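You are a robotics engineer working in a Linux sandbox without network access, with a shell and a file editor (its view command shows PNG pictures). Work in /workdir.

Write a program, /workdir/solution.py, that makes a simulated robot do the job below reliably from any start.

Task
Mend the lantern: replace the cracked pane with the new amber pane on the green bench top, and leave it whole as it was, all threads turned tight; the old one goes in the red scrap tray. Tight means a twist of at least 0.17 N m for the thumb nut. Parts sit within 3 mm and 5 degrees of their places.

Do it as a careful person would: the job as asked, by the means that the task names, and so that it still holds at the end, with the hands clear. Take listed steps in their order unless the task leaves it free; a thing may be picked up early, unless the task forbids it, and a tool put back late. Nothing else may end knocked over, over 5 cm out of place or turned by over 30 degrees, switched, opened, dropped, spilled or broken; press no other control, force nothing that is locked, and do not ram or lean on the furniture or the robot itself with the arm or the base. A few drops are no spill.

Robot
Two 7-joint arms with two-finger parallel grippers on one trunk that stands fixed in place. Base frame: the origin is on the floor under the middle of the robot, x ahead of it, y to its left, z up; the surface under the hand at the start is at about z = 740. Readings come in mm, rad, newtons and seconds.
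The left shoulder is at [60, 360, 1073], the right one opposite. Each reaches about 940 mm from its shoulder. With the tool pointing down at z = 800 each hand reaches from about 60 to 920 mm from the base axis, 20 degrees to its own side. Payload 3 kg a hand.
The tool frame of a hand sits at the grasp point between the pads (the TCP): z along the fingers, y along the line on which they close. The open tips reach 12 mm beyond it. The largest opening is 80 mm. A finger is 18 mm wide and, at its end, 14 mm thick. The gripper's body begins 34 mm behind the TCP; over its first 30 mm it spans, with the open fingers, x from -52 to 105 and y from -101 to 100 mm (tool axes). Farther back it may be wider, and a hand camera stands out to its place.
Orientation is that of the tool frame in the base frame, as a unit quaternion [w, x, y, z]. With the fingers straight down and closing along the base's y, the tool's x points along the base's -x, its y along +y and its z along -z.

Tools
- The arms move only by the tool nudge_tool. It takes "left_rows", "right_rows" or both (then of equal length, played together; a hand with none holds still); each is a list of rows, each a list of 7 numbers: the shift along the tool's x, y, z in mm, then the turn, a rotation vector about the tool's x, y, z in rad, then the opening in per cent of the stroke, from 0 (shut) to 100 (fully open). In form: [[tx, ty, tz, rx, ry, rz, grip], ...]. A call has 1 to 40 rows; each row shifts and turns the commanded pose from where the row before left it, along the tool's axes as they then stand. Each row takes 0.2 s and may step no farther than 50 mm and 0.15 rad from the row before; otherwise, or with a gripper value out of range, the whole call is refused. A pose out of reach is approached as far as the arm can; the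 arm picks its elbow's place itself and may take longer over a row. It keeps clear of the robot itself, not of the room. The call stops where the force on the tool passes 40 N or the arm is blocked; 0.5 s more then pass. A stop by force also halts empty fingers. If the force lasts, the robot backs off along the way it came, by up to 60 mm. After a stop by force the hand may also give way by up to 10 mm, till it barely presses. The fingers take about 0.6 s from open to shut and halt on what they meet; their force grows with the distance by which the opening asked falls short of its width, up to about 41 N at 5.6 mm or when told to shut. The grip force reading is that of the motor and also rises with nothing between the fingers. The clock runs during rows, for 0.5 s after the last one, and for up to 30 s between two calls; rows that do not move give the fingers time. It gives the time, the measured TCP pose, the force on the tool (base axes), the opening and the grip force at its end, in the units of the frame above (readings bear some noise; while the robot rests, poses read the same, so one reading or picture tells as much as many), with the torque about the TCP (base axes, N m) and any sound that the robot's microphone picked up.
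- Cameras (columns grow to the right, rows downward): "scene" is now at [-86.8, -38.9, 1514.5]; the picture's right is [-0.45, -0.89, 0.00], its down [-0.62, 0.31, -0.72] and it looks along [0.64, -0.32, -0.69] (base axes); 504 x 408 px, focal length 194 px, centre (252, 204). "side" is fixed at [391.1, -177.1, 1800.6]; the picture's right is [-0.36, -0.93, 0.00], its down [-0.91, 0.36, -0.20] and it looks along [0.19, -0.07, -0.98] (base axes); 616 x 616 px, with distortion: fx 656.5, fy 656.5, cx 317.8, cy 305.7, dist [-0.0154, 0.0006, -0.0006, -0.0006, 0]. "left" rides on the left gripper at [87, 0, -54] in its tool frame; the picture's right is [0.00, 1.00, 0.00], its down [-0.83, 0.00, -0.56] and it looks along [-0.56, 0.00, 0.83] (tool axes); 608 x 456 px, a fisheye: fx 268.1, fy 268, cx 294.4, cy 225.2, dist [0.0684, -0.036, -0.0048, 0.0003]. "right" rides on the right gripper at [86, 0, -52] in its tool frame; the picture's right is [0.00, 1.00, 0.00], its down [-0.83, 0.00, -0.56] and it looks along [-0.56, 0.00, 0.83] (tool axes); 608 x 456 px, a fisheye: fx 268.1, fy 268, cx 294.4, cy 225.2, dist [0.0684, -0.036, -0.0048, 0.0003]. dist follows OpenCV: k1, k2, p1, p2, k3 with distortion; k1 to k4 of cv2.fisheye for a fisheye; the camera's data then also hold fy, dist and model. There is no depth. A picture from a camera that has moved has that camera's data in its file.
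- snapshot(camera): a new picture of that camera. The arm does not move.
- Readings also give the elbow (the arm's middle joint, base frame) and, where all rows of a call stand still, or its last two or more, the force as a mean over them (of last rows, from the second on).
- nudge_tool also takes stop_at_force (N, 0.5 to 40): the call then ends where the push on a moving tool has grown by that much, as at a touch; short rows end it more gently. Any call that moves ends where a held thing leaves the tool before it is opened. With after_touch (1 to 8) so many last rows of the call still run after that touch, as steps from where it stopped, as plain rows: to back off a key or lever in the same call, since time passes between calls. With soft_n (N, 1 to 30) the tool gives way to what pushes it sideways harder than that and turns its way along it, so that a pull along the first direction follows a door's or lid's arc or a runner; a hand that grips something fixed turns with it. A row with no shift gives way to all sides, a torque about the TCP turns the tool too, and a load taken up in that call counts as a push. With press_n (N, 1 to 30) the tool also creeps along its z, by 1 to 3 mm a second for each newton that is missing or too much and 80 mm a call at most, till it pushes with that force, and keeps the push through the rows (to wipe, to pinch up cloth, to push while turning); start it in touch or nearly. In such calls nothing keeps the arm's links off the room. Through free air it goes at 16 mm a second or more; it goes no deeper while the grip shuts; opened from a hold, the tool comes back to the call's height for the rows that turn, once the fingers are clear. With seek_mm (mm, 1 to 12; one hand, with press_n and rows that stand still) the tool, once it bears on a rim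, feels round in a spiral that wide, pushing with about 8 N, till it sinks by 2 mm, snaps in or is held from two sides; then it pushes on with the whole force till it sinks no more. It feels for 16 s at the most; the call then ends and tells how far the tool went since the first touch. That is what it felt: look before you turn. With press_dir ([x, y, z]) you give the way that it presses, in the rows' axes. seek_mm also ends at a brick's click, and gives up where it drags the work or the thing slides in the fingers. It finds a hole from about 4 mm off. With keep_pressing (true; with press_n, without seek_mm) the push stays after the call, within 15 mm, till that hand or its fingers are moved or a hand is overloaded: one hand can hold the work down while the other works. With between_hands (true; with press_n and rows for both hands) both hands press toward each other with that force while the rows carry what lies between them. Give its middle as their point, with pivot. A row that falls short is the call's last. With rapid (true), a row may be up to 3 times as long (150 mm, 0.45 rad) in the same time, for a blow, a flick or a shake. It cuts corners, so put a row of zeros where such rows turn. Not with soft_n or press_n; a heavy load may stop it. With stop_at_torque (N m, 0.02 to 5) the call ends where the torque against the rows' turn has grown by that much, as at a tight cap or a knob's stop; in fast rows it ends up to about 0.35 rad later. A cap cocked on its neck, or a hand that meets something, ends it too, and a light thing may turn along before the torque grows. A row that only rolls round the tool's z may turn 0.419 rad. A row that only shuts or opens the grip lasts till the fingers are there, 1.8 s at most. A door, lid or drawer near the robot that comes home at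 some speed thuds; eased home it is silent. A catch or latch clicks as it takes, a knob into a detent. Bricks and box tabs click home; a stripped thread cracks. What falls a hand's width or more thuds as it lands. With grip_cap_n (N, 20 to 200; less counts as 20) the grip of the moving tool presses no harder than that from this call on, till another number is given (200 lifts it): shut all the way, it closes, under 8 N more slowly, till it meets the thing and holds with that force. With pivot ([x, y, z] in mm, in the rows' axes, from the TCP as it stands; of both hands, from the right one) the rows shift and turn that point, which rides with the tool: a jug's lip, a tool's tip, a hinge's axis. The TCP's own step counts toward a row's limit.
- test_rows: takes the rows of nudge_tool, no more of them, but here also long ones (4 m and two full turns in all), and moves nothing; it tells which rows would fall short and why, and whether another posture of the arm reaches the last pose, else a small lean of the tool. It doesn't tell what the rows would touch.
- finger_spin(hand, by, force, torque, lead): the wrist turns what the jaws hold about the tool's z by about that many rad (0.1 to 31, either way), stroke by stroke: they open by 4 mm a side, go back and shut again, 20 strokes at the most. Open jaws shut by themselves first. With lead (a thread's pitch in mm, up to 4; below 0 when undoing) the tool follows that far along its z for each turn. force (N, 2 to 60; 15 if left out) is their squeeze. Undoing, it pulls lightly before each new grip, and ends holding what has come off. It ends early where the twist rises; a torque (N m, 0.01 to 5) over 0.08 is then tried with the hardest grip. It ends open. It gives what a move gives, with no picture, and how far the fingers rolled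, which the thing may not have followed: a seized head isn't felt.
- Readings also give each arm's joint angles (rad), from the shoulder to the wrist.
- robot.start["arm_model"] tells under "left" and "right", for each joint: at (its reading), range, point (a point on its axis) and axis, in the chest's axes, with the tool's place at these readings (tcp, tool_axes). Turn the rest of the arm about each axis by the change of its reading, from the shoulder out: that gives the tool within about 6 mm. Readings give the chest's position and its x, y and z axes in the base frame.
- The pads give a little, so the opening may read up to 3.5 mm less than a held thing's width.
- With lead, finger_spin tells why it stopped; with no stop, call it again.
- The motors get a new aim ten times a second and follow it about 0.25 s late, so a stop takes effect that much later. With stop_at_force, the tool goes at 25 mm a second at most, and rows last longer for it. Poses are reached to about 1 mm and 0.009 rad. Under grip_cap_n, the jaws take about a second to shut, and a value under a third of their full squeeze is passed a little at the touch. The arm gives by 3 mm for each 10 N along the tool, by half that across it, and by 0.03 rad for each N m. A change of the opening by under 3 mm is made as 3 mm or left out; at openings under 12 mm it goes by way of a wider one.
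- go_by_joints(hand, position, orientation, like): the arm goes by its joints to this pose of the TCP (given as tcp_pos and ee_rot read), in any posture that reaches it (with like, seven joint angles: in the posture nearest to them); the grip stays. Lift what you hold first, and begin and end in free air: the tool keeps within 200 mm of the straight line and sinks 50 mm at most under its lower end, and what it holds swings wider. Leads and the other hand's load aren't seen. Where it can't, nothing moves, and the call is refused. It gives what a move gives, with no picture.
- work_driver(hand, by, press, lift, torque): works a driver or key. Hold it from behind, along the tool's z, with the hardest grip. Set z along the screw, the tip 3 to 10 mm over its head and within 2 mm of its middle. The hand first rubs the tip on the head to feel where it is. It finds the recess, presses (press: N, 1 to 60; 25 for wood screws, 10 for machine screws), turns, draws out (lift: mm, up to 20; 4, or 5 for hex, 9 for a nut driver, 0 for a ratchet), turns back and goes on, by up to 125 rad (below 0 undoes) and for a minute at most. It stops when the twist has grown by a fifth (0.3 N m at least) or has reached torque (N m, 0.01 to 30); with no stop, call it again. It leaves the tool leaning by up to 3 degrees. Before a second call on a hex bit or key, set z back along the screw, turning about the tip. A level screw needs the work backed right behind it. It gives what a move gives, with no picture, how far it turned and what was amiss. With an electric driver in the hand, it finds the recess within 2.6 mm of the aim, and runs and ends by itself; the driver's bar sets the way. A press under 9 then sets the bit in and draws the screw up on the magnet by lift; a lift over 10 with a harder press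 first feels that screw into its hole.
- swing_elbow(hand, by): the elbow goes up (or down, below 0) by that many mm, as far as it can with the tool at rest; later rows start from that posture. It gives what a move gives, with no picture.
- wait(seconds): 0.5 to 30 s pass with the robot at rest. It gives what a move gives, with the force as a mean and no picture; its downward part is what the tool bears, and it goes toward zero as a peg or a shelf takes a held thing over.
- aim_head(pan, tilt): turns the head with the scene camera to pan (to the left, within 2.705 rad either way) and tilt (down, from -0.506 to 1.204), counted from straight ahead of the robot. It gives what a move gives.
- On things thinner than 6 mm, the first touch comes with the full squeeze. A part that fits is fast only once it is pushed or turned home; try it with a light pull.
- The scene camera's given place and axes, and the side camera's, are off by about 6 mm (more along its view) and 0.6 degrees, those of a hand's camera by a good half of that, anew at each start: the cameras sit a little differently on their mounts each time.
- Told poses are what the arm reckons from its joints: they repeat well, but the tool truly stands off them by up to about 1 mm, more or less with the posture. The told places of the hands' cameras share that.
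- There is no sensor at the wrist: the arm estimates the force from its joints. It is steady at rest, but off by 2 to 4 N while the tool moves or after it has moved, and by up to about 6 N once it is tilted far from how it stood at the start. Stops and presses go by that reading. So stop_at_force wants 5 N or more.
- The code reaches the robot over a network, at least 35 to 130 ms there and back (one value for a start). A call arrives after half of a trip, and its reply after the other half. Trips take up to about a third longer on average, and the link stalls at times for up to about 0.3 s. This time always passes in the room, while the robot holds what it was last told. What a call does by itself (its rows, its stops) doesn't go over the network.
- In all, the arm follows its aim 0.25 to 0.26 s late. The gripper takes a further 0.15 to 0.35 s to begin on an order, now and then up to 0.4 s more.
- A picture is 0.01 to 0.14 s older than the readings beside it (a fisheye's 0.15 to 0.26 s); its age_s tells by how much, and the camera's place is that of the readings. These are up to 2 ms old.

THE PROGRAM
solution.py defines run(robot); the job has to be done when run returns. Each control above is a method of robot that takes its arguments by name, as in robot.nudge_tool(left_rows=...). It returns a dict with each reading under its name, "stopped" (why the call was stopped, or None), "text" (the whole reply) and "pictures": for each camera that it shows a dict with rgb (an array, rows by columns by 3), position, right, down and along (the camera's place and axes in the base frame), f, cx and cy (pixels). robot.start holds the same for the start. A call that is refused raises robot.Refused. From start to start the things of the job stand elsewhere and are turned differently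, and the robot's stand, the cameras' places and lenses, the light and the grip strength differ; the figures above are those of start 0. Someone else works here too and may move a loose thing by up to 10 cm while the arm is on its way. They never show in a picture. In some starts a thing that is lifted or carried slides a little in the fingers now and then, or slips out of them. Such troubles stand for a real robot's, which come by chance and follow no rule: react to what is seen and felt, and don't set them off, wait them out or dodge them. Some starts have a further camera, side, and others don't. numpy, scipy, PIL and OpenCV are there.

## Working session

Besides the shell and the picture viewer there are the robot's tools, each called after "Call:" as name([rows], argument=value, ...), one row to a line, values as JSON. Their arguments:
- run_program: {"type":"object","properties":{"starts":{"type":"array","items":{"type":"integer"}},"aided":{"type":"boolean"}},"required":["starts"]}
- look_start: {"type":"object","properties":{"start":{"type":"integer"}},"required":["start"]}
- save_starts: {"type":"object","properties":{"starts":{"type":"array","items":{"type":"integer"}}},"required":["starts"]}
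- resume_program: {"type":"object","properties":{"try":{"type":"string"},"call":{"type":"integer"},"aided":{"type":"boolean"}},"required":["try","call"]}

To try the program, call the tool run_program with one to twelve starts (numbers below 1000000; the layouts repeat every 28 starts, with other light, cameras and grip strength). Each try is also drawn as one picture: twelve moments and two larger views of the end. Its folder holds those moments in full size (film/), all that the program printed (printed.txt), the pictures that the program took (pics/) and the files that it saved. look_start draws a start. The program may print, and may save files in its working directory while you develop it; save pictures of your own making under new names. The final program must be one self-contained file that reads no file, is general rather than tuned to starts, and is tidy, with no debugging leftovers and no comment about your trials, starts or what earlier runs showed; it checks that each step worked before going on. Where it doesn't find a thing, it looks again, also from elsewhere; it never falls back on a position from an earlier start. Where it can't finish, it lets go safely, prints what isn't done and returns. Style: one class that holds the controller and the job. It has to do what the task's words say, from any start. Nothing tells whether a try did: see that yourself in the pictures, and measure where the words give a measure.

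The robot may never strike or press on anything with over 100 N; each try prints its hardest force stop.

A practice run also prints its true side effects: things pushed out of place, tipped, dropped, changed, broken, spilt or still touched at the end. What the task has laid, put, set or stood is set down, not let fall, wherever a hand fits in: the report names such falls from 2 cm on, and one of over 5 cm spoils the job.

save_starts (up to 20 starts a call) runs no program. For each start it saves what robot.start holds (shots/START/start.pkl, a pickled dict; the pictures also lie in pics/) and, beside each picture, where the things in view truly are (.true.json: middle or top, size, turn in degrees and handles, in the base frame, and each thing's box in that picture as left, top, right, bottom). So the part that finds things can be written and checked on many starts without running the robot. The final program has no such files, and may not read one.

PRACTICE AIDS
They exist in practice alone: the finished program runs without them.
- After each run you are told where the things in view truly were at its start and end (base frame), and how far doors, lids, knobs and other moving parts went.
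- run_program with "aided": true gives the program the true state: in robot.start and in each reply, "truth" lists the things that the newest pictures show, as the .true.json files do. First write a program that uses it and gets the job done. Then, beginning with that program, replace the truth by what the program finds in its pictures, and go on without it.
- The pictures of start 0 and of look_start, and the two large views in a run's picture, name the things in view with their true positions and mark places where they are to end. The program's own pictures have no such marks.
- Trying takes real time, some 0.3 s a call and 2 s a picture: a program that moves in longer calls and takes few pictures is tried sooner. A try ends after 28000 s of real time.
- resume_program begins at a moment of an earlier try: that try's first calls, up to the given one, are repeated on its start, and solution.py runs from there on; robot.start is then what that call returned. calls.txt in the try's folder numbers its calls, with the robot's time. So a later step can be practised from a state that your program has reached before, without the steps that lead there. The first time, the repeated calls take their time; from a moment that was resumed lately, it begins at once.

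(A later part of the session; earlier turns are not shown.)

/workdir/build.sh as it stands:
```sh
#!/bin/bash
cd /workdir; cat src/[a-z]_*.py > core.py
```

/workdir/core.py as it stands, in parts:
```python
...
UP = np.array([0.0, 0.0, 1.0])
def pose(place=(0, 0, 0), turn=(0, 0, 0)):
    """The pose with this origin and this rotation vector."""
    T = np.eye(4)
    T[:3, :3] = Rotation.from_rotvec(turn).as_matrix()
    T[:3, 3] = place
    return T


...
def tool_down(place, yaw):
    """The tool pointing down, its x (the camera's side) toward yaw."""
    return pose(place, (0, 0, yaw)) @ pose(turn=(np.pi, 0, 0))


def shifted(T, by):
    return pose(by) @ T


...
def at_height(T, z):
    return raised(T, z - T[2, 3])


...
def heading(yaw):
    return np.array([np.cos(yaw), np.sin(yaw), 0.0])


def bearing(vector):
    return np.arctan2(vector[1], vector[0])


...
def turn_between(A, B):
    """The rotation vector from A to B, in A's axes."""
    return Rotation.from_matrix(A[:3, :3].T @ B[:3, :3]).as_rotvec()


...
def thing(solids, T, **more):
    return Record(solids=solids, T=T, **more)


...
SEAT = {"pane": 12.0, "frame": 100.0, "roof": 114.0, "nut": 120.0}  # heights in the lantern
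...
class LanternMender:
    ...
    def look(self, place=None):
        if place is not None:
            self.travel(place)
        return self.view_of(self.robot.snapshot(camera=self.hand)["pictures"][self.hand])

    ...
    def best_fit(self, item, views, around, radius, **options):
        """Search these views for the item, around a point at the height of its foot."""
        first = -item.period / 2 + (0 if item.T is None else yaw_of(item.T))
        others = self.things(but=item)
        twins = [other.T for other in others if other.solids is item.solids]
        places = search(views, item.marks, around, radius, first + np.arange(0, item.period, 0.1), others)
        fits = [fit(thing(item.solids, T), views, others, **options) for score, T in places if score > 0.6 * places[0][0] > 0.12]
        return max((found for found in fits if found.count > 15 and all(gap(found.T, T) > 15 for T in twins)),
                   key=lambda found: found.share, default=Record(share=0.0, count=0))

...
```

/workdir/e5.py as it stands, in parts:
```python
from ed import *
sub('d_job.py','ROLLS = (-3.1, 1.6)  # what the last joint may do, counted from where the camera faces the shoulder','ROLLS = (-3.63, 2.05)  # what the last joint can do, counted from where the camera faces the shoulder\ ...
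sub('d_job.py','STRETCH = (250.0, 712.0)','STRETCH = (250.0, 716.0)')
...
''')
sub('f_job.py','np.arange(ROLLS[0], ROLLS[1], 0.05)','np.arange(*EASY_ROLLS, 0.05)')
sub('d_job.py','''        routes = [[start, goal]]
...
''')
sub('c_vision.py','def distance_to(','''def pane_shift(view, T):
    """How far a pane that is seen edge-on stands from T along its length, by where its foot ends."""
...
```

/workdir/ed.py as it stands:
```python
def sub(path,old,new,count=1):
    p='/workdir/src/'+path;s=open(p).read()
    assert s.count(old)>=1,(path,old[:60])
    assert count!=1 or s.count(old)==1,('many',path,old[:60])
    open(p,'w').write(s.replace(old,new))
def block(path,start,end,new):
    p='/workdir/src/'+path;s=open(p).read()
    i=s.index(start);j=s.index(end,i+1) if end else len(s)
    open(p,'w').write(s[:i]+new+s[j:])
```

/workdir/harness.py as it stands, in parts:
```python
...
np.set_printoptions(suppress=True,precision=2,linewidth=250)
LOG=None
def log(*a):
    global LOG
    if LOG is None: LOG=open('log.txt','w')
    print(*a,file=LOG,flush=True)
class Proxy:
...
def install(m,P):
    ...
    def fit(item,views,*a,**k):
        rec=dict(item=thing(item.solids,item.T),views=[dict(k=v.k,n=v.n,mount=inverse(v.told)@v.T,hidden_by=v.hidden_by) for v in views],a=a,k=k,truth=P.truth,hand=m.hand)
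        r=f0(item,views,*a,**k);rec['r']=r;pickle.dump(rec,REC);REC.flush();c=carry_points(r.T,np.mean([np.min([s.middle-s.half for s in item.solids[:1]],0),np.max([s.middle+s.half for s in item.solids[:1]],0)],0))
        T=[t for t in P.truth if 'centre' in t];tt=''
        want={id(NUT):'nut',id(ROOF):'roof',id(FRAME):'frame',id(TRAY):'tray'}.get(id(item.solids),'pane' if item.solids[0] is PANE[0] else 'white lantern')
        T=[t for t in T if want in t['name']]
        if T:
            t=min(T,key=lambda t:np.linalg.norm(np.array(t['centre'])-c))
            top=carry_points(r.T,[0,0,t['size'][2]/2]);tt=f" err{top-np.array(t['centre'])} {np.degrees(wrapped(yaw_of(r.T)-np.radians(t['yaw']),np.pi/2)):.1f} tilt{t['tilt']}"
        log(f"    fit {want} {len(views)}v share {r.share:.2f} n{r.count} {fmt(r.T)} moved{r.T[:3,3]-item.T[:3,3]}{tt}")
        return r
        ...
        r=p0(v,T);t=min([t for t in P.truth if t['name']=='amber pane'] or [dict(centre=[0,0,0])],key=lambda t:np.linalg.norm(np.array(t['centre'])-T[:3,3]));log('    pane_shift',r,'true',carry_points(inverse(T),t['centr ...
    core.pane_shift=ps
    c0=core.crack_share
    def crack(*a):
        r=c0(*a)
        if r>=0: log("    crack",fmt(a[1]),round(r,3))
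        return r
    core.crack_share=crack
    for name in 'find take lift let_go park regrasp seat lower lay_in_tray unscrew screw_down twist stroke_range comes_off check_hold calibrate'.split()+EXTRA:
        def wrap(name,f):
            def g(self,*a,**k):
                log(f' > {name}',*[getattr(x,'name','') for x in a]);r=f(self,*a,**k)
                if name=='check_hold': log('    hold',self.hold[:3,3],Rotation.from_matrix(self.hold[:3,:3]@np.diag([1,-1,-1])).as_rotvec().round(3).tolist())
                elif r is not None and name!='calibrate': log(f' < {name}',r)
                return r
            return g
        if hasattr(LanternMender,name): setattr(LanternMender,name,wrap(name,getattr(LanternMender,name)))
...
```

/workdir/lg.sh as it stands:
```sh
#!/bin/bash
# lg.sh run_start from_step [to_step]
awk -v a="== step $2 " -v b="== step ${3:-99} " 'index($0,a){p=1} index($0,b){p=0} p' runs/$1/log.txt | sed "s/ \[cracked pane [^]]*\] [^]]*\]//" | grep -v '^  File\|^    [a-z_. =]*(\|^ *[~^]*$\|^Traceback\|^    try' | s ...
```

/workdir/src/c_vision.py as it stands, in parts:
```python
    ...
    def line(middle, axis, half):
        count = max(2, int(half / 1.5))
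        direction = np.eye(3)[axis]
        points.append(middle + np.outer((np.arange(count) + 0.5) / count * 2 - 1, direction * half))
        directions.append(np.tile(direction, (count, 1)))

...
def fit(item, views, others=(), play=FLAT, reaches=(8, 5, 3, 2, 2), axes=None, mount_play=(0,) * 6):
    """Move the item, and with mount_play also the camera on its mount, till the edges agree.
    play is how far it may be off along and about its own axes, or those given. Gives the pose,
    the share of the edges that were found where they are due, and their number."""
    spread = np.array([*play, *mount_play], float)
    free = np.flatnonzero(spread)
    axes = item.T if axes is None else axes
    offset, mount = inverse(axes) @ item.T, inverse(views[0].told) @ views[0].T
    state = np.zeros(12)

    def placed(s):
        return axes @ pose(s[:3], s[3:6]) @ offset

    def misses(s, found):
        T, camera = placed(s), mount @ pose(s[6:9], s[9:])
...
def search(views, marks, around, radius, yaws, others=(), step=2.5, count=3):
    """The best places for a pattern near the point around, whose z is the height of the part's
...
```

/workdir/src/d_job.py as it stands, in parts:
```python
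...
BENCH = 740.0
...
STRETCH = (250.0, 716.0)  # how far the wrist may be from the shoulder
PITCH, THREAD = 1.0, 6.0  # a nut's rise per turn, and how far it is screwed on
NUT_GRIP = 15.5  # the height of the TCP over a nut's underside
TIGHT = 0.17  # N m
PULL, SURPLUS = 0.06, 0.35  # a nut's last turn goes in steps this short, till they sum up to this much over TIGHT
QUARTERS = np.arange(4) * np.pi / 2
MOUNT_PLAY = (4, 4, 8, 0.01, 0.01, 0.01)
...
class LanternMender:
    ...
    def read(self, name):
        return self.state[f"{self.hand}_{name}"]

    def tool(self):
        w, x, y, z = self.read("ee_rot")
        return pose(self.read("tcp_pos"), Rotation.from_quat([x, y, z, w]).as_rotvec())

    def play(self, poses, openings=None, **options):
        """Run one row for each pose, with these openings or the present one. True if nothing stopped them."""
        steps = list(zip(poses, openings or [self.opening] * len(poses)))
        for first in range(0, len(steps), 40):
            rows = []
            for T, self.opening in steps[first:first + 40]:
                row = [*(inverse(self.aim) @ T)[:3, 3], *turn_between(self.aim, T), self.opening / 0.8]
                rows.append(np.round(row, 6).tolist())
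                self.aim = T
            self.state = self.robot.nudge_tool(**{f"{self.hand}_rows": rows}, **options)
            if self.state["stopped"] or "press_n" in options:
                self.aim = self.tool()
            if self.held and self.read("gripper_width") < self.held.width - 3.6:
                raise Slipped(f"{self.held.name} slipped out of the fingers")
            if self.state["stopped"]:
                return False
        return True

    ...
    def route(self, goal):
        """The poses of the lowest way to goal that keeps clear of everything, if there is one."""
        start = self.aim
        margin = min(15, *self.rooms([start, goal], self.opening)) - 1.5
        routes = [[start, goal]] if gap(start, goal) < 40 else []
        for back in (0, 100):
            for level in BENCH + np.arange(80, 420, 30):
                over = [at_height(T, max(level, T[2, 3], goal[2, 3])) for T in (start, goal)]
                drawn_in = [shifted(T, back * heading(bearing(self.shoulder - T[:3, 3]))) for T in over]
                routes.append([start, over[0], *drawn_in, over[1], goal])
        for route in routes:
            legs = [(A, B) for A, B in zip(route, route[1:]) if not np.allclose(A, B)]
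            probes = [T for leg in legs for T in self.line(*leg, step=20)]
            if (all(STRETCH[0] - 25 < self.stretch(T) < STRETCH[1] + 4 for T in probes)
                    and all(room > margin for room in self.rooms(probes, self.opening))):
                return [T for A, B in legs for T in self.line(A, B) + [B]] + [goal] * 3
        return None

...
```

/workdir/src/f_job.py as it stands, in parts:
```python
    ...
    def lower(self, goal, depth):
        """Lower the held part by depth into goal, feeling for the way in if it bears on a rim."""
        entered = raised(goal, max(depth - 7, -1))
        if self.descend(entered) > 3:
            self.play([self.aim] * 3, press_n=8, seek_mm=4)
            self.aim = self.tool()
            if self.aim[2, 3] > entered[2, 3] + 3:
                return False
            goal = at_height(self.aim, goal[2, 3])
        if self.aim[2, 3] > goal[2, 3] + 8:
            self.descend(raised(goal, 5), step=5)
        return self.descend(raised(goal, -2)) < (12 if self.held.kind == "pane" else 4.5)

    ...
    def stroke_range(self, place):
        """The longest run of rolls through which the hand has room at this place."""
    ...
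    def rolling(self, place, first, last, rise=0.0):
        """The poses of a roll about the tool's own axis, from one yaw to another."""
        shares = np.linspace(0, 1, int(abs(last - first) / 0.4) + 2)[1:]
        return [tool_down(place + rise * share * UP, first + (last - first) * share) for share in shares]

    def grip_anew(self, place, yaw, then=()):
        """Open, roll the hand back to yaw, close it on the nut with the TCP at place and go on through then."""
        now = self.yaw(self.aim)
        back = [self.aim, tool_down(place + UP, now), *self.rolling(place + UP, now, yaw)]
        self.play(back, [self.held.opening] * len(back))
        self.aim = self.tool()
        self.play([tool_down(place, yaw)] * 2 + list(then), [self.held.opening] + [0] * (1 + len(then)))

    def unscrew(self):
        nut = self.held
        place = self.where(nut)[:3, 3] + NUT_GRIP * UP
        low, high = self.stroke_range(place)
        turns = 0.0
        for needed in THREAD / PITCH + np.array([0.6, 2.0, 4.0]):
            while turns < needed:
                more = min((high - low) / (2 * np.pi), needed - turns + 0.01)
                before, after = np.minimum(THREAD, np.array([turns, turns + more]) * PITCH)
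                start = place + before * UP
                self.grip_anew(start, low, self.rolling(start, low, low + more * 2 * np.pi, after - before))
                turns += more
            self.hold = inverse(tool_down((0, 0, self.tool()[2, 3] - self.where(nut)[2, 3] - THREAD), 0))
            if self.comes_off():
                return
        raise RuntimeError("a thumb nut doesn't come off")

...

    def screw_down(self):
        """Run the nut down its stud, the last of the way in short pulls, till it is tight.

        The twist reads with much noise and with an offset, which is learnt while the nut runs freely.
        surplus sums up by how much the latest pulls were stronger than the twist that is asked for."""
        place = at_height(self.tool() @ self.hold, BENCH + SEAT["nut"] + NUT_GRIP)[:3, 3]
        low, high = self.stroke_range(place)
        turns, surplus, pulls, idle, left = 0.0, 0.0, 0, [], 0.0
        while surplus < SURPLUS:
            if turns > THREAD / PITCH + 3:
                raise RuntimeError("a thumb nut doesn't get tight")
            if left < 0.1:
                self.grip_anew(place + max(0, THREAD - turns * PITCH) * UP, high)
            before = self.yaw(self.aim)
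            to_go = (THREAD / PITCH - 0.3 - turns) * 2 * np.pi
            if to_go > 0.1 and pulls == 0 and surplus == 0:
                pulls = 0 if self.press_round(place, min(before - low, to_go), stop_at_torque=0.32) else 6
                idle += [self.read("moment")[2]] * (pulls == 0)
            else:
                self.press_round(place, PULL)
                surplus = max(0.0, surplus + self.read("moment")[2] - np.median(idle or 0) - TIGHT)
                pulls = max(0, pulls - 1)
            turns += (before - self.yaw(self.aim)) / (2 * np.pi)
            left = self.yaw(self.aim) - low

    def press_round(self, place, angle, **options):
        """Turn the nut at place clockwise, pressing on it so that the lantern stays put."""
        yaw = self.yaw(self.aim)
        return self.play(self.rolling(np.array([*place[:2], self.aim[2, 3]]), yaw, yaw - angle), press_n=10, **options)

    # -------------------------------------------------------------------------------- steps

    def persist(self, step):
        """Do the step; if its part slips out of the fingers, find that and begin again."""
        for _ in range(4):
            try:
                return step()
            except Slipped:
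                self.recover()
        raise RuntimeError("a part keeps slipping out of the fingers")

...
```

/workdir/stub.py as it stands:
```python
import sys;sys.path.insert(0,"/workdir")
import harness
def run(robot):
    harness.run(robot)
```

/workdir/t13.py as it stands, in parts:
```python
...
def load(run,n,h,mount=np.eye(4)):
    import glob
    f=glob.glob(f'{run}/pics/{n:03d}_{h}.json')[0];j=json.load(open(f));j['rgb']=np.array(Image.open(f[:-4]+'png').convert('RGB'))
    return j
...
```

```bash
cd /workdir && cat > e6.py <<'EOF'
from ed import *
sub('d_job.py','''PULL, SURPLUS = 0.06, 0.35  # a nut's last turn goes in steps this short, till they sum up to this much over TIGHT
''','''PULL = 0.1  # the last of a nut's way goes in turns this short
''')
sub('d_job.py','''            if self.state["stopped"] or "press_n" in options:
                self.aim = self.tool()
''','''            if self.state["stopped"] or "seek_mm" in options:
                self.aim = self.tool()
            if "press_n" in options and not self.state["stopped"]:
                self.aim = at_height(self.aim, self.tool()[2, 3] - GIVE * options["press_n"])
''')
sub('d_job.py','''PITCH, THREAD''','''GIVE = 0.35  # how far the arm yields along the tool for each newton
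PITCH, THREAD''')
sub('d_job.py','''        for back in (0, 100):
            for level in BENCH + np.arange(80, 420, 30):
                over = [at_height(T, max(level, T[2, 3], goal[2, 3])) for T in (start, goal)]
                drawn_in = [shifted(T, back * heading(bearing(self.shoulder - T[:3, 3]))) for T in over]
                routes.append([start, over[0], *drawn_in, over[1], goal])
''','''        for first, back in ((0, 0), (0, 100), (100, 100)):
            for level in BENCH + np.arange(80, 420, 30):
                leave, arrive = (at_height(T, max(level, T[2, 3], goal[2, 3])) for T in (start, goal))
                ways = ((leave, first), (leave, back), (arrive, back), (arrive, first))
                routes.append([start, *(shifted(T, by * heading(bearing(self.shoulder - T[:3, 3]))) for T, by in ways), goal])
''')
sub('f_job.py','''            self.play([self.aim] * 3, press_n=8, seek_mm=4)
            self.aim = self.tool()
            if self.aim[2, 3] > entered[2, 3] + 3:
''','''            self.play([self.aim] * 3, press_n=8, seek_mm=4)
            if self.tool()[2, 3] > entered[2, 3] + 3:
''')
block('f_job.py','    def grip_anew','    def unscrew','''    def grip_anew(self, place, yaw, then=()):
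        """Open, roll the hand back to yaw, close it on the nut with the TCP at place and go on through then."""
        eased, now, above = at_height(self.aim, self.tool()[2, 3]), self.yaw(self.aim), place + 2 * UP
        back = [eased, tool_down(above, now), *self.rolling(above, now, yaw)]
        if not self.play([eased] + back, [0] + [self.held.opening] * len(back)):
            raise RuntimeError("the hand met something beside a nut")
        self.aim = self.tool()
        self.play([tool_down(place, yaw)] * 2 + list(then), [self.held.opening] + [0] * (1 + len(then)))

''')
block('f_job.py','    def screw_down','    # -------------------------------------------------------------------------------- steps','''    def screw_down(self):
        """Run the nut down its stud, and then pull it round bit by bit till it is tight.

        The twist reads too noisily to be trusted close to TIGHT. But it takes clearly more than
        that to drag the pressed-down lantern round, which the camera can see."""
        place = at_height(self.tool() @ self.hold, BENCH + SEAT["nut"] + NUT_GRIP)[:3, 3]
        low, high = self.stroke_range(place)
        turns, left, twists, idle = 0.0, 0.0, [], []
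        while turns < THREAD / PITCH + 2:
            if left < PULL:
                self.grip_anew(place + max(0, THREAD - turns * PITCH) * UP, high)
            before, to_go = self.yaw(self.aim), (THREAD / PITCH - 0.25 - turns) * 2 * np.pi
            if to_go > PULL and len(twists) % 3 == 0:
                if self.press_round(min(before - low, to_go), stop_at_torque=0.4):
                    idle.append(self.read("moment")[2])
                else:
                    twists.append(0.0)
            else:
                self.press_round(PULL)
                twists.append(self.read("moment")[2] - np.median(idle or 0))
                if sum(twists[-4:]) > 4 * 2.5 * TIGHT or self.dragged(place) > 0.4 * PULL:
                    return
            turns += (before - self.yaw(self.aim)) / (2 * np.pi)
            left = self.yaw(self.aim) - low
        raise RuntimeError("a thumb nut doesn't get tight")

    def press_round(self, angle, **options):
        """Turn the held nut clockwise, pressing on it."""
        yaw = self.yaw(self.aim)
        return self.play(self.rolling(self.aim[:3, 3], yaw, yaw - angle), press_n=10, **options)

    def dragged(self, place):
        """How far the lantern has turned clockwise round the stud at place since it was last seen."""
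        view, last = self.look(), self.lantern.T
        guesses = [pose(place, -angle * UP) @ pose(-place) @ last for angle in np.arange(0, 0.6, 0.04)]
        shares = [fit(thing(self.lantern.solids, T), [view], play=(1, 1, 0, 0, 0, 0.02), reaches=(6, 2)) for T in guesses]
        found = max(shares, key=lambda found: found.count)
        if found.share > 0.35:
            self.lantern.T = found.T
        return turn_between(self.lantern.T, last)[2]

''')
EOF
python e6.py && ./build.sh && sed -i "s/unscrew screw_down twist/unscrew screw_down dragged/" harness.py && grep -n "== step [89]" runs/032_start{0,24,20}/log.txt
python - <<'EOF'
import re
s=open('/workdir/harness.py').read()
s=s.replace("""        rec=dict(item=thing(item.solids,item.T)""","""        if k.get('reaches')==(6,2): 
            r=f0(item,views,*a,**k);QUIET.append(f'{r.count}/{r.share:.2f}');return r
        rec=dict(item=thing(item.solids,item.T)""")
s=s.replace("LOG=None\n","LOG=None;QUIET=[]\n",1)
s=s.replace("""                elif r is not None and name!='calibrate'""","""                elif name=='dragged': log(f' < dragged {r:.3f}',*QUIET[:6],[t['yaw'] for t in P.truth if t['name']=='white lantern']);QUIET.clear()
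                elif r is not None and name!='calibrate'""")
s=s.replace("log(f' > {name}',*[getattr(x,'name','') for x in a]);r=f(self,*a,**k)","name=='dragged' or log(f' > {name}',*[getattr(x,'name','') for x in a]);r=f(self,*a,**k)")
open('/workdir/harness.py','w').write(s)
EOF
cp stub.py solution.py
```

```text
runs/032_start0/log.txt:348:== step 8 put on the roof call 227 t 450 real 467 cpu 19
runs/032_start0/log.txt:378:== step 9 screw on the first nut call 243 t 475 real 486 cpu 20
runs/032_start24/log.txt:327:== step 8 put on the roof call 191 t 398 real 395 cpu 20
runs/032_start24/log.txt:358:== step 9 screw on the first nut call 208 t 426 real 421 cpu 20
runs/032_start20/log.txt:309:== step 8 put on the roof call 180 t 379 real 378 cpu 19
runs/032_start20/log.txt:344:== step 9 screw on the first nut call 198 t 406 real 401 cpu 20
```

Call:
run_program(starts=[0,1,2,9,24,20], aided=true)

```text
start 0: the program ran to its end; ended at 832 s after 505 calls; force stops 0; side effects: none; picture: runs/033_start0/film.png
truly, at the start (base frame, mm): white lantern middle [621.0, -303.0, 807.0], turned -50.0 degrees; amber pane middle [588.0, -264.0, 795.0], turned 40.0 degrees; amber pane middle [620.0, -505.0, 791.0], turned -90.0 degrees; lantern frame middle [621.0, -303.0, 847.0], turned -50.0 degrees; lantern roof middle [621.0, -303.0, 878.0], turned -50.0 degrees; thumb nut middle [548.0, -297.0, 871.0], turned -50.0 degrees; thumb nut middle [695.0, -309.0, 871.0], turned -50.0 degrees; cracked pane middle [582.0, -337.0, 795.0], turned -50.0 degrees; red scrap tray top [480.0, -520.0, 744.0], turned -90.0 degrees; red scrap tray middle [480.0, -520.0, 752.0], turned -90.0 degrees
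truly, at the end (base frame, mm): white lantern middle [627.0, -305.0, 807.0], turned -63.0 degrees; amber pane middle [603.0, -259.0, 795.0], turned 27.0 degrees; amber pane middle [581.0, -329.0, 795.0], turned -63.0 degrees; lantern frame middle [627.0, -306.0, 847.0], turned 118.0 degrees; lantern roof middle [627.0, -306.0, 878.0], turned -63.0 degrees; thumb nut middle [557.0, -283.0, 871.0], turned -40.0 degrees; thumb nut middle [697.0, -328.0, 871.0], turned 158.0 degrees; cracked pane middle [481.0, -524.0, 746.0], turned -15.0 degrees; red scrap tray top [480.0, -520.0, 744.0], turned -90.0 degrees; red scrap tray middle [480.0, -520.0, 752.0], turned -90.0 degrees
The lantern is mended.

start 1: the program ran to its end; ended at 724 s after 405 calls; force stops 0; side effects: none; picture: runs/033_start1/film.png
truly, at the start (base frame, mm): white lantern middle [561.0, -233.0, 807.0], turned -142.0 degrees; amber pane middle [520.0, -265.0, 795.0], turned -52.0 degrees; amber pane middle [620.0, -555.0, 791.0], turned -90.0 degrees; lantern frame middle [561.0, -233.0, 847.0], turned -142.0 degrees; lantern roof middle [561.0, -233.0, 878.0], turned -142.0 degrees; thumb nut middle [569.0, -160.0, 871.0], turned -142.0 degrees; thumb nut middle [552.0, -306.0, 871.0], turned -142.0 degrees; cracked pane middle [528.0, -192.0, 795.0], turned -142.0 degrees; red scrap tray top [480.0, -570.0, 744.0], turned -90.0 degrees; leaflet middle [772.0, -77.0, 885.0], turned -89.0 degrees; red scrap tray middle [480.0, -570.0, 752.0], turned -90.0 degrees
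truly, at the end (base frame, mm): white lantern middle [556.0, -232.0, 807.0], turned -151.0 degrees; amber pane middle [511.0, -257.0, 795.0], turned -61.0 degrees; amber pane middle [531.0, -186.0, 795.0], turned 29.0 degrees; lantern frame middle [556.0, -231.0, 847.0], turned 29.0 degrees; lantern roof middle [556.0, -231.0, 878.0], turned -151.0 degrees; thumb nut middle [576.0, -161.0, 871.0], turned -95.0 degrees; thumb nut middle [536.0, -303.0, 871.0], turned -85.0 degrees; cracked pane middle [482.0, -562.0, 746.0], turned 165.0 degrees; red scrap tray top [480.0, -570.0, 744.0], turned -90.0 degrees
The lantern is mended.

start 2: the program ran to its end; ended at 597 s after 329 calls; force stops 0; side effects: none; picture: runs/033_start2/film.png
truly, at the start (base frame, mm): white lantern middle [512.0, -215.0, 807.0], turned -75.0 degrees; amber pane middle [562.0, -202.0, 795.0], turned -75.0 degrees; amber pane middle [498.0, -165.0, 795.0], turned 15.0 degrees; amber pane middle [525.0, -266.0, 795.0], turned 15.0 degrees; amber pane middle [620.0, -555.0, 791.0], turned -90.0 degrees; lantern frame middle [512.0, -215.0, 847.0], turned -75.0 degrees; lantern roof middle [512.0, -215.0, 878.0], turned -75.0 degrees; thumb nut middle [448.0, -178.0, 871.0], turned -75.0 degrees; thumb nut middle [575.0, -252.0, 871.0], turned -75.0 degrees; cracked pane middle [461.0, -229.0, 795.0], turned -75.0 degrees; red scrap tray top [477.0, -440.0, 744.0], turned 138.0 degrees; red scrap tray middle [477.0, -440.0, 752.0], turned 138.0 degrees; leaflet middle [712.0, -220.0, 885.0], turned -85.0 degrees
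truly, at the end (base frame, mm): white lantern middle [510.0, -218.0, 807.0], turned -79.0 degrees; amber pane middle [560.0, -208.0, 795.0], turned -79.0 degrees; amber pane middle [500.0, -167.0, 795.0], turned 11.0 degrees; amber pane middle [520.0, -270.0, 795.0], turned 11.0 degrees; amber pane middle [458.0, -228.0, 795.0], turned 101.0 degrees; lantern frame middle [509.0, -218.0, 847.0], turned -79.0 degrees; lantern roof middle [510.0, -217.0, 878.0], turned -79.0 degrees; thumb nut middle [449.0, -177.0, 871.0], turned -85.0 degrees; thumb nut middle [599.0, -383.0, 751.0], turned -35.0 degrees; cracked pane middle [471.0, -446.0, 746.0], turned 153.0 degrees; red scrap tray top [475.0, -444.0, 744.0], turned 138.0 degrees; red scrap tray middle [475.0, -444.0, 752.0], turned 138.0 degrees; leaflet middle [712.0, -220.0, 885.0], turned -85.0 degrees
Stopped: a thumb nut can't be grasped. Not done: screw on the second nut, draw back.

start 9: the program ran to its end; ended at 815 s after 468 calls; force stops 0; side effects: none; picture: runs/033_start9/film.png
truly, at the start (base frame, mm): white lantern middle [669.0, 48.0, 807.0], turned -33.0 degrees; amber pane middle [626.0, 76.0, 795.0], turned 57.0 degrees; amber pane middle [866.0, -60.0, 791.0], turned -45.0 degrees; lantern frame middle [669.0, 48.0, 847.0], turned -33.0 degrees; lantern roof middle [669.0, 48.0, 878.0], turned -33.0 degrees; thumb nut middle [597.0, 33.0, 871.0], turned -33.0 degrees; thumb nut middle [741.0, 63.0, 871.0], turned -33.0 degrees; cracked pane middle [641.0, 4.0, 795.0], turned -33.0 degrees; red scrap tray top [778.0, -170.0, 744.0], turned -45.0 degrees; leaflet middle [670.0, 388.0, 885.0], turned -48.0 degrees; light switch rocker middle [520.0, 662.0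, 1193.0], turned to 7.0 degrees (shut -7.0, open 7.0); red scrap tray middle [778.0, -170.0, 752.0], turned -45.0 degrees
truly, at the end (base frame, mm): white lantern middle [668.0, 56.0, 807.0], turned -42.0 degrees; amber pane middle [702.0, 94.0, 795.0], turned -42.0 degrees; amber pane middle [628.0, 91.0, 795.0], turned 48.0 degrees; amber pane middle [706.0, 21.0, 795.0], turned 48.0 degrees; amber pane middle [633.0, 17.0, 795.0], turned 138.0 degrees; lantern frame middle [667.0, 56.0, 847.0], turned -42.0 degrees; lantern roof middle [667.0, 56.0, 878.0], turned -42.0 degrees; thumb nut middle [594.0, 52.0, 871.0], turned 69.0 degrees; thumb nut middle [741.0, 60.0, 871.0], turned 68.0 degrees; cracked pane middle [784.0, -173.0, 746.0], turned -120.0 degrees; red scrap tray top [778.0, -170.0, 744.0], turned -45.0 degrees; leaflet middle [670.0, 388.0, 885.0], turned -48.0 degrees
truly, parts that move: light switch rocker turns from -7 (shut) to 7 (open) degrees: 7 at the start, 7 to 7 on the way, 7 at the end
The lantern is mended.

start 24: the program ran to its end; ended at 727 s after 431 calls; force stops 0; side effects: none; picture: runs/033_start24/film.png
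truly, at the start (base frame, mm): white lantern middle [707.0, 69.0, 807.0], turned -74.0 degrees; amber pane middle [693.0, 119.0, 795.0], turned 16.0 degrees; amber pane middle [722.0, 19.0, 795.0], turned 16.0 degrees; amber pane middle [902.0, -25.0, 791.0], turned -45.0 degrees; lantern frame middle [707.0, 69.0, 847.0], turned -74.0 degrees; lantern roof middle [707.0, 69.0, 878.0], turned -74.0 degrees; thumb nut middle [643.0, 105.0, 871.0], turned -74.0 degrees; thumb nut middle [772.0, 34.0, 871.0], turned -74.0 degrees; cracked pane middle [657.0, 55.0, 795.0], turned -74.0 degrees; red scrap tray top [813.0, -134.0, 744.0], turned -45.0 degrees; leaflet middle [741.0, 317.0, 885.0], turned -51.0 degrees; red scrap tray middle [813.0, -134.0, 752.0], turned -45.0 degrees
truly, at the end (base frame, mm): white lantern middle [705.0, 65.0, 807.0], turned -89.0 degrees; amber pane middle [704.0, 118.0, 795.0], turned 1.0 degrees; amber pane middle [706.0, 13.0, 795.0], turned 1.0 degrees; amber pane middle [653.0, 65.0, 795.0], turned 91.0 degrees; lantern frame middle [704.0, 65.0, 847.0], turned -89.0 degrees; lantern roof middle [705.0, 66.0, 878.0], turned -88.0 degrees; thumb nut middle [652.0, 116.0, 871.0], turned 7.0 degrees; thumb nut middle [758.0, 14.0, 871.0], turned 49.0 degrees; cracked pane middle [812.0, -132.0, 746.0], turned -119.0 degrees; red scrap tray top [813.0, -134.0, 744.0], turned -45.0 degrees
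The lantern is mended.

start 20: the program ran to its end; ended at 709 s after 427 calls; force stops 0; side effects: none; picture: runs/033_start20/film.png
truly, at the start (base frame, mm): white lantern middle [480.0, -256.0, 807.0], turned -119.0 degrees; amber pane middle [505.0, -211.0, 795.0], turned -29.0 degrees; amber pane middle [455.0, -302.0, 795.0], turned -29.0 degrees; amber pane middle [570.0, -605.0, 791.0], turned -90.0 degrees; lantern frame middle [480.0, -256.0, 847.0], turned -119.0 degrees; lantern roof middle [480.0, -256.0, 878.0], turned -119.0 degrees; thumb nut middle [459.0, -186.0, 871.0], turned -119.0 degrees; thumb nut middle [500.0, -327.0, 871.0], turned -119.0 degrees; cracked pane middle [434.0, -231.0, 795.0], turned -119.0 degrees; red scrap tray top [430.0, -620.0, 744.0], turned -90.0 degrees; leaflet middle [667.0, -238.0, 885.0], turned -93.0 degrees; red scrap tray middle [430.0, -620.0, 752.0], turned -90.0 degrees
truly, at the end (base frame, mm): white lantern middle [462.0, -257.0, 807.0], turned -132.0 degrees; amber pane middle [497.0, -219.0, 795.0], turned -42.0 degrees; amber pane middle [428.0, -297.0, 795.0], turned -42.0 degrees; amber pane middle [423.0, -223.0, 795.0], turned 48.0 degrees; lantern frame middle [462.0, -257.0, 847.0], turned -132.0 degrees; lantern roof middle [462.0, -257.0, 878.0], turned -132.0 degrees; thumb nut middle [458.0, -184.0, 871.0], turned -71.0 degrees; thumb nut middle [466.0, -331.0, 871.0], turned -30.0 degrees; cracked pane middle [431.0, -621.0, 746.0], turned 165.0 degrees; red scrap tray top [430.0, -620.0, 744.0], turned -90.0 degrees; leaflet middle [667.0, -238.0, 885.0], turned -93.0 degrees
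The lantern is mended.
```

```bash
cd /workdir && cat > tw.py <<'EOF'
import sys,re,glob,numpy as np
rows=[]
for d in sys.argv[1:]:
  for f in sorted(glob.glob(f'/workdir/runs/{d}_*/log.txt')):
    for blk in open(f).read().split(' > screw_down')[1:]:
        blk=blk.split(' > let_go')[0]
        idle=[];pulls=[];dr=[];turn=0;q=None;stops=0
        for l in blk.split('\n'):
            m=re.search(r'Mz(\S+) w(\S+) q7 (\S+)',l)
            if m:
                mz,w,q7=map(float,m.groups())
                if 'press_n' in l:
                    turn+=abs(q7-q)
                    if 'stop_at_torque' in l:
                        if 'torque' in l.split('q7')[1]: stops+=1
                        else: idle.append(mz)
                    else: pulls.append(mz)
                q=q7
            m=re.search(r'< dragged (\S+)',l)
            if m: dr.append(float(m.group(1)))
        if not pulls: continue
        base=np.mean(idle+pulls[:-4]);rows.append((pulls[-3:]-base))
        print(f.split('/')[-2],f'turns {turn/2/np.pi:.2f} stops {stops} pulls {len(pulls)} idle {np.median(idle or 0):.2f} base {base:.2f} sd {np.std(pulls[:-4]):.2f} last',np.round(pulls[-3:]-base,2),'drag',dr[-3:],'max other',max(np.abs(dr[:-2]),default=0))
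print(np.mean([r for r in rows if len(r)==3],0))
EOF
python tw.py 033; W=200 ./lg.sh 033_start0 9 10 | tail -n 14; grep -n "^==" runs/033_start0/log.txt | cut -c1-90
```

```text
033_start0 turns 6.13 stops 0 pulls 36 idle -0.04 base 0.05 sd 0.18 last [0.07 0.25 0.36] drag [-0.008, 0.0, 0.077] max other 0.035
033_start0 turns 5.64 stops 0 pulls 24 idle -0.07 base -0.05 sd 0.09 last [0.36 0.42 0.46] drag [0.002, -0.0, 0.079] max other 0.02
033_start1 turns 5.79 stops 0 pulls 33 idle 0.09 base 0.20 sd 0.12 last [0.35 0.4  0.35] drag [0.002, 0.019, 0.021] max other 0.007
033_start1 turns 6.09 stops 0 pulls 29 idle 0.12 base 0.18 sd 0.10 last [0.44 0.47 0.33] drag [-0.0, 0.001, -0.001] max other 0.007
033_start2 turns 6.37 stops 0 pulls 39 idle -0.01 base 0.07 sd 0.16 last [0.24 0.05 0.33] drag [-0.012, 0.003, 0.047] max other 0.014
033_start20 turns 6.46 stops 0 pulls 45 idle 0.12 base 0.24 sd 0.16 last [0.15 0.25 0.14] drag [0.024, 0.033, 0.092] max other 0.033
033_start20 turns 6.22 stops 0 pulls 30 idle 0.07 base 0.16 sd 0.13 last [0.41 0.36 0.38] drag [0.004, -0.003, 0.001] max other 0.01
033_start24 turns 5.85 stops 0 pulls 39 idle -0.06 base 0.03 sd 0.15 last [0.18 0.32 0.29] drag [0.001, 0.038, 0.083] max other 0.018
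033_start24 turns 5.90 stops 0 pulls 31 idle -0.07 base -0.04 sd 0.13 last [0.06 0.27 0.41] drag [0.003, 0.02, 0.062] max other 0.011
033_start9 turns 5.75 stops 0 pulls 33 idle -0.04 base 0.10 sd 0.14 last [0.25 0.31 0.49] drag [0.001, -0.0, 0.002] max other 0.017
033_start9 turns 6.13 stops 0 pulls 54 idle -0.04 base 0.14 sd 0.15 last [0.3  0.14 0.14] drag [0.001, 0.001, 0.096] max other 0.038
[0.25520221 0.29429312 0.33429312]
  #351 [626] 1 {'press_n': 10} p[549.5, -298.0, 873.8] F[-2.1, -0.5, 9.5] Mz0.12 w23.8 q7 -0.693
  #352 snap
 < dragged -0.008 335/0.84 328/0.83 86/0.22 70/0.17 59/0.14 57/0.14 [-52.0]
  #353 [628] 1 {'press_n': 10} p[549.7, -297.9, 873.9] F[-4.7, -0.4, 11.4] Mz0.3 w23.5 q7 -0.597
  #354 snap
 < dragged 0.000 349/0.87 349/0.87 109/0.27 56/0.14 53/0.14 55/0.14 [-52.0]
  #355 [629] 1 {'press_n': 10} p[549.7, -298.0, 874.0] F[-0.8, 0.6, 8.2] Mz0.41 w23.5 q7 -0.501
  #356 snap
 < dragged 0.077 125/0.31 339/0.84 348/0.87 353/0.88 93/0.23 77/0.19 [-56.0]
 > let_go
  #357 [632] 1  p[549.7, -298.0, 874.0] F[0.2, 0.3, 1.3] Mz-0.02 w36.4 q7 -0.499
  #358 [633] 6  p[549.1, -297.7, 905.3] F[-1.5, -0.7, 3.4] Mz0.0 w36.4 q7 -0.492
  #359 snap
    fit white lantern 1v share 0.85 n445 (622.6,-312.7,740.0 123.5) moved[0.22 0.05 0.  ] err[0.64 0.29 0.  ] -0.5
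1:== step 0 find the things call 0 t 0 real 0 cpu 0
60:== step 1 take off the first nut call 29 t 45 real 57 cpu 7
161:== step 2 take off the second nut call 113 t 222 real 234 cpu 9
212:== step 3 take off the roof call 147 t 316 real 318 cpu 11
237:== step 4 take off the frame call 161 t 338 real 334 cpu 11
264:== step 5 put the cracked pane in the tray call 177 t 367 real 355 cpu 13
293:== step 6 put in the new pane call 198 t 404 real 380 cpu 14
321:== step 7 put on the frame call 214 t 431 real 400 cpu 14
351:== step 8 put on the roof call 230 t 456 real 420 cpu 15
380:== step 9 screw on the first nut call 245 t 481 real 438 cpu 16
547:== step 10 screw on the second nut call 359 t 633 real 647 cpu 34
733:== step 11 draw back call 504 t 828 real 871 cpu 47
735:== end call 505 t 832 real 873 cpu 47
```

```bash
cd /workdir && W=210 ./lg.sh 033_start2 10 | head -n 30; W=210 ./lg.sh 033_start2 1 2 | tail -n 14
```

```text
== step 10 screw on the second nut call 317 t 577 real 625 cpu 42
 > take a thumb nut
  #318 [582] 18  p[597.2, -384.0, 789.5] F[2.2, -1.3, -0.1] Mz-0.01 w36.4 q7 0.091
  #319 snap
    fit nut 1v share 0.84 n74 (598.8,-382.7,739.9 -163.2 tilt0.2) moved[ 0.2   0.05 -0.  ] err[-0.16  0.31 -0.14] -38.2
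  #320 [584] 5  p[598.3, -383.0, 789.7] F[1.7, -0.1, -1.3] Mz0.06 w36.4 q7 0.127
  #321 snap
    fit nut 1v share 0.89 n79 (599.0,-382.5,739.9 -151.6 tilt0.2) moved[ 0.23  0.2  -0.  ] err[ 0.07  0.51 -0.14] -26.6
  #322 [588] 14  p[598.6, -383.3, 790.1] F[1.8, 0.0, -0.7] Mz-0.14 w36.4 q7 -0.283
  #323 snap
    fit nut 1v share 0.78 n71 (598.9,-382.6,739.9 -136.0 tilt0.2) moved[-0.15 -0.09  0.  ] err[-0.08  0.42 -0.14] -11.0
  #324 [591] 14  p[598.7, -382.1, 790.0] F[1.4, 1.1, -1.1] Mz-0.15 w36.4 q7 0.155
  #325 snap
    fit nut 1v share 0.92 n84 (598.6,-382.9,739.9 -126.0 tilt0.2) moved[-0.32 -0.3   0.  ] err[-0.4   0.12 -0.14] -1.0
  #326 [595] 14  p[597.8, -382.7, 790.7] F[2.6, 0.8, -1.5] Mz-0.27 w36.4 q7 -0.229
  #327 snap
    fit nut 1v share 0.79 n70 (598.8,-382.8,739.9 -113.4 tilt0.2) moved[ 0.22  0.03 -0.  ] err[-0.18  0.15 -0.14] 11.6
  #328 [597] 5  p[598.9, -383.2, 790.9] F[1.4, 1.0, -0.7] Mz-0.11 w36.4 q7 -0.213
  #329 snap
    fit nut 1v share 0.66 n60 (598.9,-382.6,739.9 -98.6 tilt0.2) moved[ 0.17  0.24 -0.  ] err[-0.01  0.39 -0.14] 26.4
    name=='dragged' or log(f' > {name}',*[getattr(x,'name','') for x in a]);r=f(self,*a,**k)
    raise RuntimeError(f"{part.name} can't be grasped")
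RuntimeError: a thumb nut can't be grasped
== end call 329 t 597 real 640 cpu 44
  #56 [142] 34  p[599.4, -383.2, 779.6] F[1.2, -0.4, -1.0] Mz-0.1 w23.8 q7 0.346
  #57 snap
 > check_hold 
    fit nut 1v share 0.84 n63 (598.2,-382.7,764.0 172.4 tilt0.3) moved[-1.11  0.47 -0.03] err[-0.73  0.28 -0.03] 26.4
    fit nut 1v share 0.95 n70 (596.9,-382.5,764.5 172.4 tilt1.5) moved[-2.4   0.7   0.47] err[-1.79  0.46  0.47] 26.4
    hold [ 1.16  0.32 15.64] [0.0, 0.0, 0.0]
  #58 [143] 2  p[599.8, -383.1, 765.9] F[1.4, -1.0, -1.2] Mz0.02 w23.8 q7 0.363
  #59 [146] 8 SF p[599.6, -383.2, 755.5] F[0.8, 0.7, 0.5] Mz-0.05 w23.8 q7 0.372 row 8: force
  #60 [147] 2 SF p[599.6, -383.2, 755.5] F[0.8, 0.5, 0.3] Mz-0.06 w23.8 q7 0.37 row 2: force
 > let_go
  #61 [148] 1  p[599.6, -383.2, 755.5] F[0.9, 0.5, 0.6] Mz-0.06 w35.6 q7 0.37
  #62 [150] 6  p[599.4, -383.1, 790.4] F[2.0, 1.1, -2.0] Mz0.05 w35.6 q7 0.339
  #63 snap
    fit nut 1v share 0.82 n75 (598.6,-382.7,739.9 -174.9 tilt0.2) moved[ 0.17 -0.03 -0.  ] err[-0.36  0.26 -0.14] 40.1
```

```bash
cd /workdir && cat > tw2.py <<'EOF'
import sys,re,glob,numpy as np
import matplotlib; matplotlib.use('Agg'); import matplotlib.pyplot as plt
fig,ax=plt.subplots(4,3,figsize=(13,9));ax=ax.ravel();i=0
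for d in sys.argv[1:]:
  for f in sorted(glob.glob(f'/workdir/runs/{d}*/log.txt')):
    for blk in open(f).read().split(' > screw_down')[1:]:
        blk=blk.split(' > let_go')[0]
        idle=[];pulls=[];dr=[];z=[];re_=[]
        for l in blk.split('\n'):
            m=re.search(r'p\[(.*?)\].*Mz(\S+) w(\S+) q7 (\S+)',l)
            if m:
                mz=float(m.group(2))
                if 'press_n' in l:
                    if 'stop_at_torque' in l: idle.append(mz)
                    else: pulls.append(mz);z.append(float(m.group(1).split(',')[2]))
                elif pulls: re_.append(len(pulls))
            m=re.search(r'< dragged (\S+)',l)
            if m: dr.append(float(m.group(1)))
        if not pulls or i>=12: continue
        a=ax[i];i+=1;a.plot(np.array(pulls)-np.median(idle),'.-');a.plot(np.array(dr)*5,'r');a.plot((np.array(z)-875)/5,'g');a.set_title(f.split('/')[-2],fontsize=8);a.axhline(.17,c='k');a.set_ylim(-.4,.8)
        for r in re_: a.axvline(r-.5,c='gray')
plt.tight_layout();plt.savefig('/workdir/my/m.png',dpi=80)
EOF
python tw2.py 033_ 2>&1 | tail -n 2; grep -il "crack\b\|sound" runs/033*/log.txt; python -c "
import json;print([t for t in json.load(open('/workdir/shots/0/pics/000_scene.true.json' if 0 else __import__('glob').glob('/workdir/shots/0/**/*right.true.json',recursive=True)[0]))['things'] if 'nut' in t['name']][:1])" 2>&1 | tail -n 1 | cut -c1-400
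```

```text
    ^^^^^^^^^^^^^^^^^
ModuleNotFoundError: No module named 'matplotlib'
runs/033_start0/log.txt
runs/033_start1/log.txt
runs/033_start2/log.txt
runs/033_start20/log.txt
runs/033_start24/log.txt
runs/033_start9/log.txt
[{'name': 'thumb nut', 'centre': [548.0, -297.0, 871.0], 'size': [25.0, 25.0, 22.0], 'yaw': -50.0, 'tilt': 0, 'foot_top_z': [860.0, 882.0], 'box': [452, 227, 470, 246]}]
```

```bash
cd /workdir && cat > tw2.py <<'EOF'
import sys,re,glob,numpy as np,cv2
ims=[]
for d in sys.argv[1:]:
  for f in sorted(glob.glob(f'/workdir/runs/{d}*/log.txt')):
    for blk in open(f).read().split(' > screw_down')[1:]:
        blk=blk.split(' > let_go')[0]
        idle=[];pulls=[];dr=[];z=[];re_=[]
        for l in blk.split('\n'):
            m=re.search(r'p\[(.*?)\].*Mz(\S+) w(\S+) q7 (\S+)',l)
            if m:
                mz=float(m.group(2))
                if 'press_n' in l:
                    if 'stop_at_torque' in l: idle.append(mz)
                    else: pulls.append(mz);z.append(float(m.group(1).split(',')[2]))
                elif pulls: re_.append(len(pulls))
            m=re.search(r'< dragged (\S+)',l)
            if m: dr.append(float(m.group(1)))
        if not pulls or len(ims)>=12: continue
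        im=np.full((200,380,3),255,np.uint8);P=lambda v:np.array([[10+6*i,150-180*y] for i,y in enumerate(v)]).astype(np.int32)
        for y,c in((0,(0,0,0)),(.17,(0,160,0)),(.5,(180,180,180))): cv2.line(im,(0,int(150-180*y)),(380,int(150-180*y)),c)
        for r in re_: cv2.line(im,(7+6*r,0),(7+6*r,200),(150,150,150))
        for v,c in((np.array(pulls)-np.median(idle),(0,0,255)),(np.array(dr)*5,(255,0,0)),((np.array(z)-875)/5,(200,150,0))): cv2.polylines(im,[P(v)],False,c,1,cv2.LINE_AA)
        cv2.putText(im,f.split('/')[-2],(5,14),0,.45,(0,0,0));ims.append(im)
while len(ims)%3: ims.append(ims[0]*0)
cv2.imwrite('/workdir/my/m.png',np.vstack([np.hstack(ims[i:i+3]) for i in range(0,len(ims),3)])[...,::-1])
EOF
python tw2.py 033_; grep -i "sound\|heard" runs/033*/log.txt | head -3 | cut -c1-200
```

```text
(no output)
```

View /workdir/my/m.png

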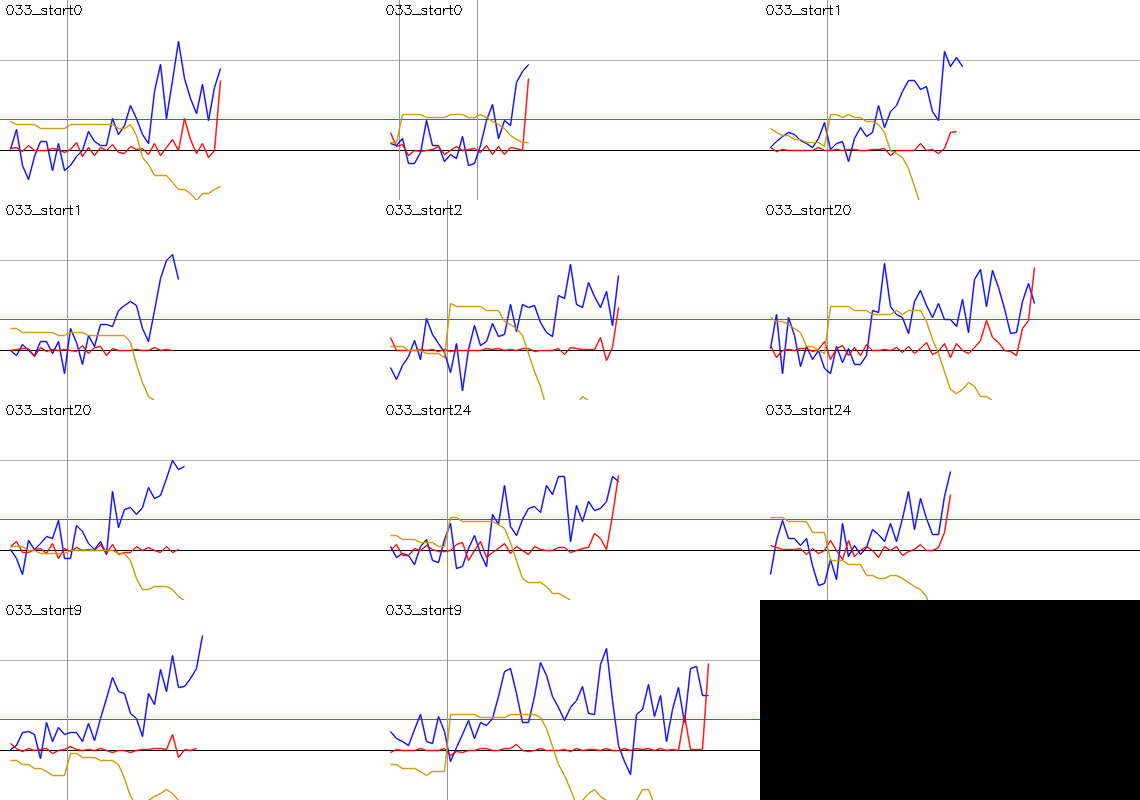

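```bash
cd /workdir && cat > e7.py <<'EOF'
from ed import *
sub('c_vision.py','''    spread = np.array([*play, *mount_play], float)
''','''    spread = np.array([*play, *mount_play], float)
    spread[5] *= not all(s.round for s in item.solids)
''')
block('f_job.py','    def screw_down','    def press_round','''    def screw_down(self):
        """Run the nut down its stud, and then pull it round bit by bit till it is tight.

        One reading of the twist tells little, and its offset is learnt while the nut runs freely.
        The nut is tight once the readings stay over TIGHT while the fingers slip on it, or once it
        drags the pressed-down lantern round, which takes clearly more than that."""
        place = at_height(self.tool() @ self.hold, BENCH + SEAT["nut"] + NUT_GRIP)[:3, 3]
        low, high = self.stroke_range(place)
        turns, left, wary, idle, twists = 0.0, 0.0, 0, [], []
        while turns < THREAD / PITCH + 2:
            if left < PULL:
                self.grip_anew(place + max(0, THREAD - turns * PITCH) * UP, high)
                heights = []
            before, to_go = self.yaw(self.aim), (THREAD / PITCH - 0.15 - turns) * 2 * np.pi
            if to_go > PULL and wary <= 0:
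                wary = 0 if self.press_round(min(before - low, to_go), stop_at_torque=0.4) else 12
                idle += [] if wary else [self.read("moment")[2]]
            else:
                self.press_round(PULL)
                wary -= 1
                twists.append(self.read("moment")[2] - np.median(idle or 0))
                heights.append(self.tool()[2, 3])
                slipping = max(heights[-8:]) - heights[-1] > 1.4 and np.mean(twists[-8:]) > TIGHT
                if slipping or (twists[-1] > TIGHT / 2 and self.dragged(place) > 0.4 * PULL):
                    return
            turns += (before - self.yaw(self.aim)) / (2 * np.pi)
            left = self.yaw(self.aim) - low
        raise RuntimeError("a thumb nut doesn't get tight")

''')
sub('f_job.py','''        shares = [fit(''','''        fits = [fit(''')
sub('f_job.py','''max(shares, key=lambda found: found.count)''','''max(fits, key=lambda found: found.count)''')
EOF
python e7.py && ./build.sh; nproc
```

```text
2
```

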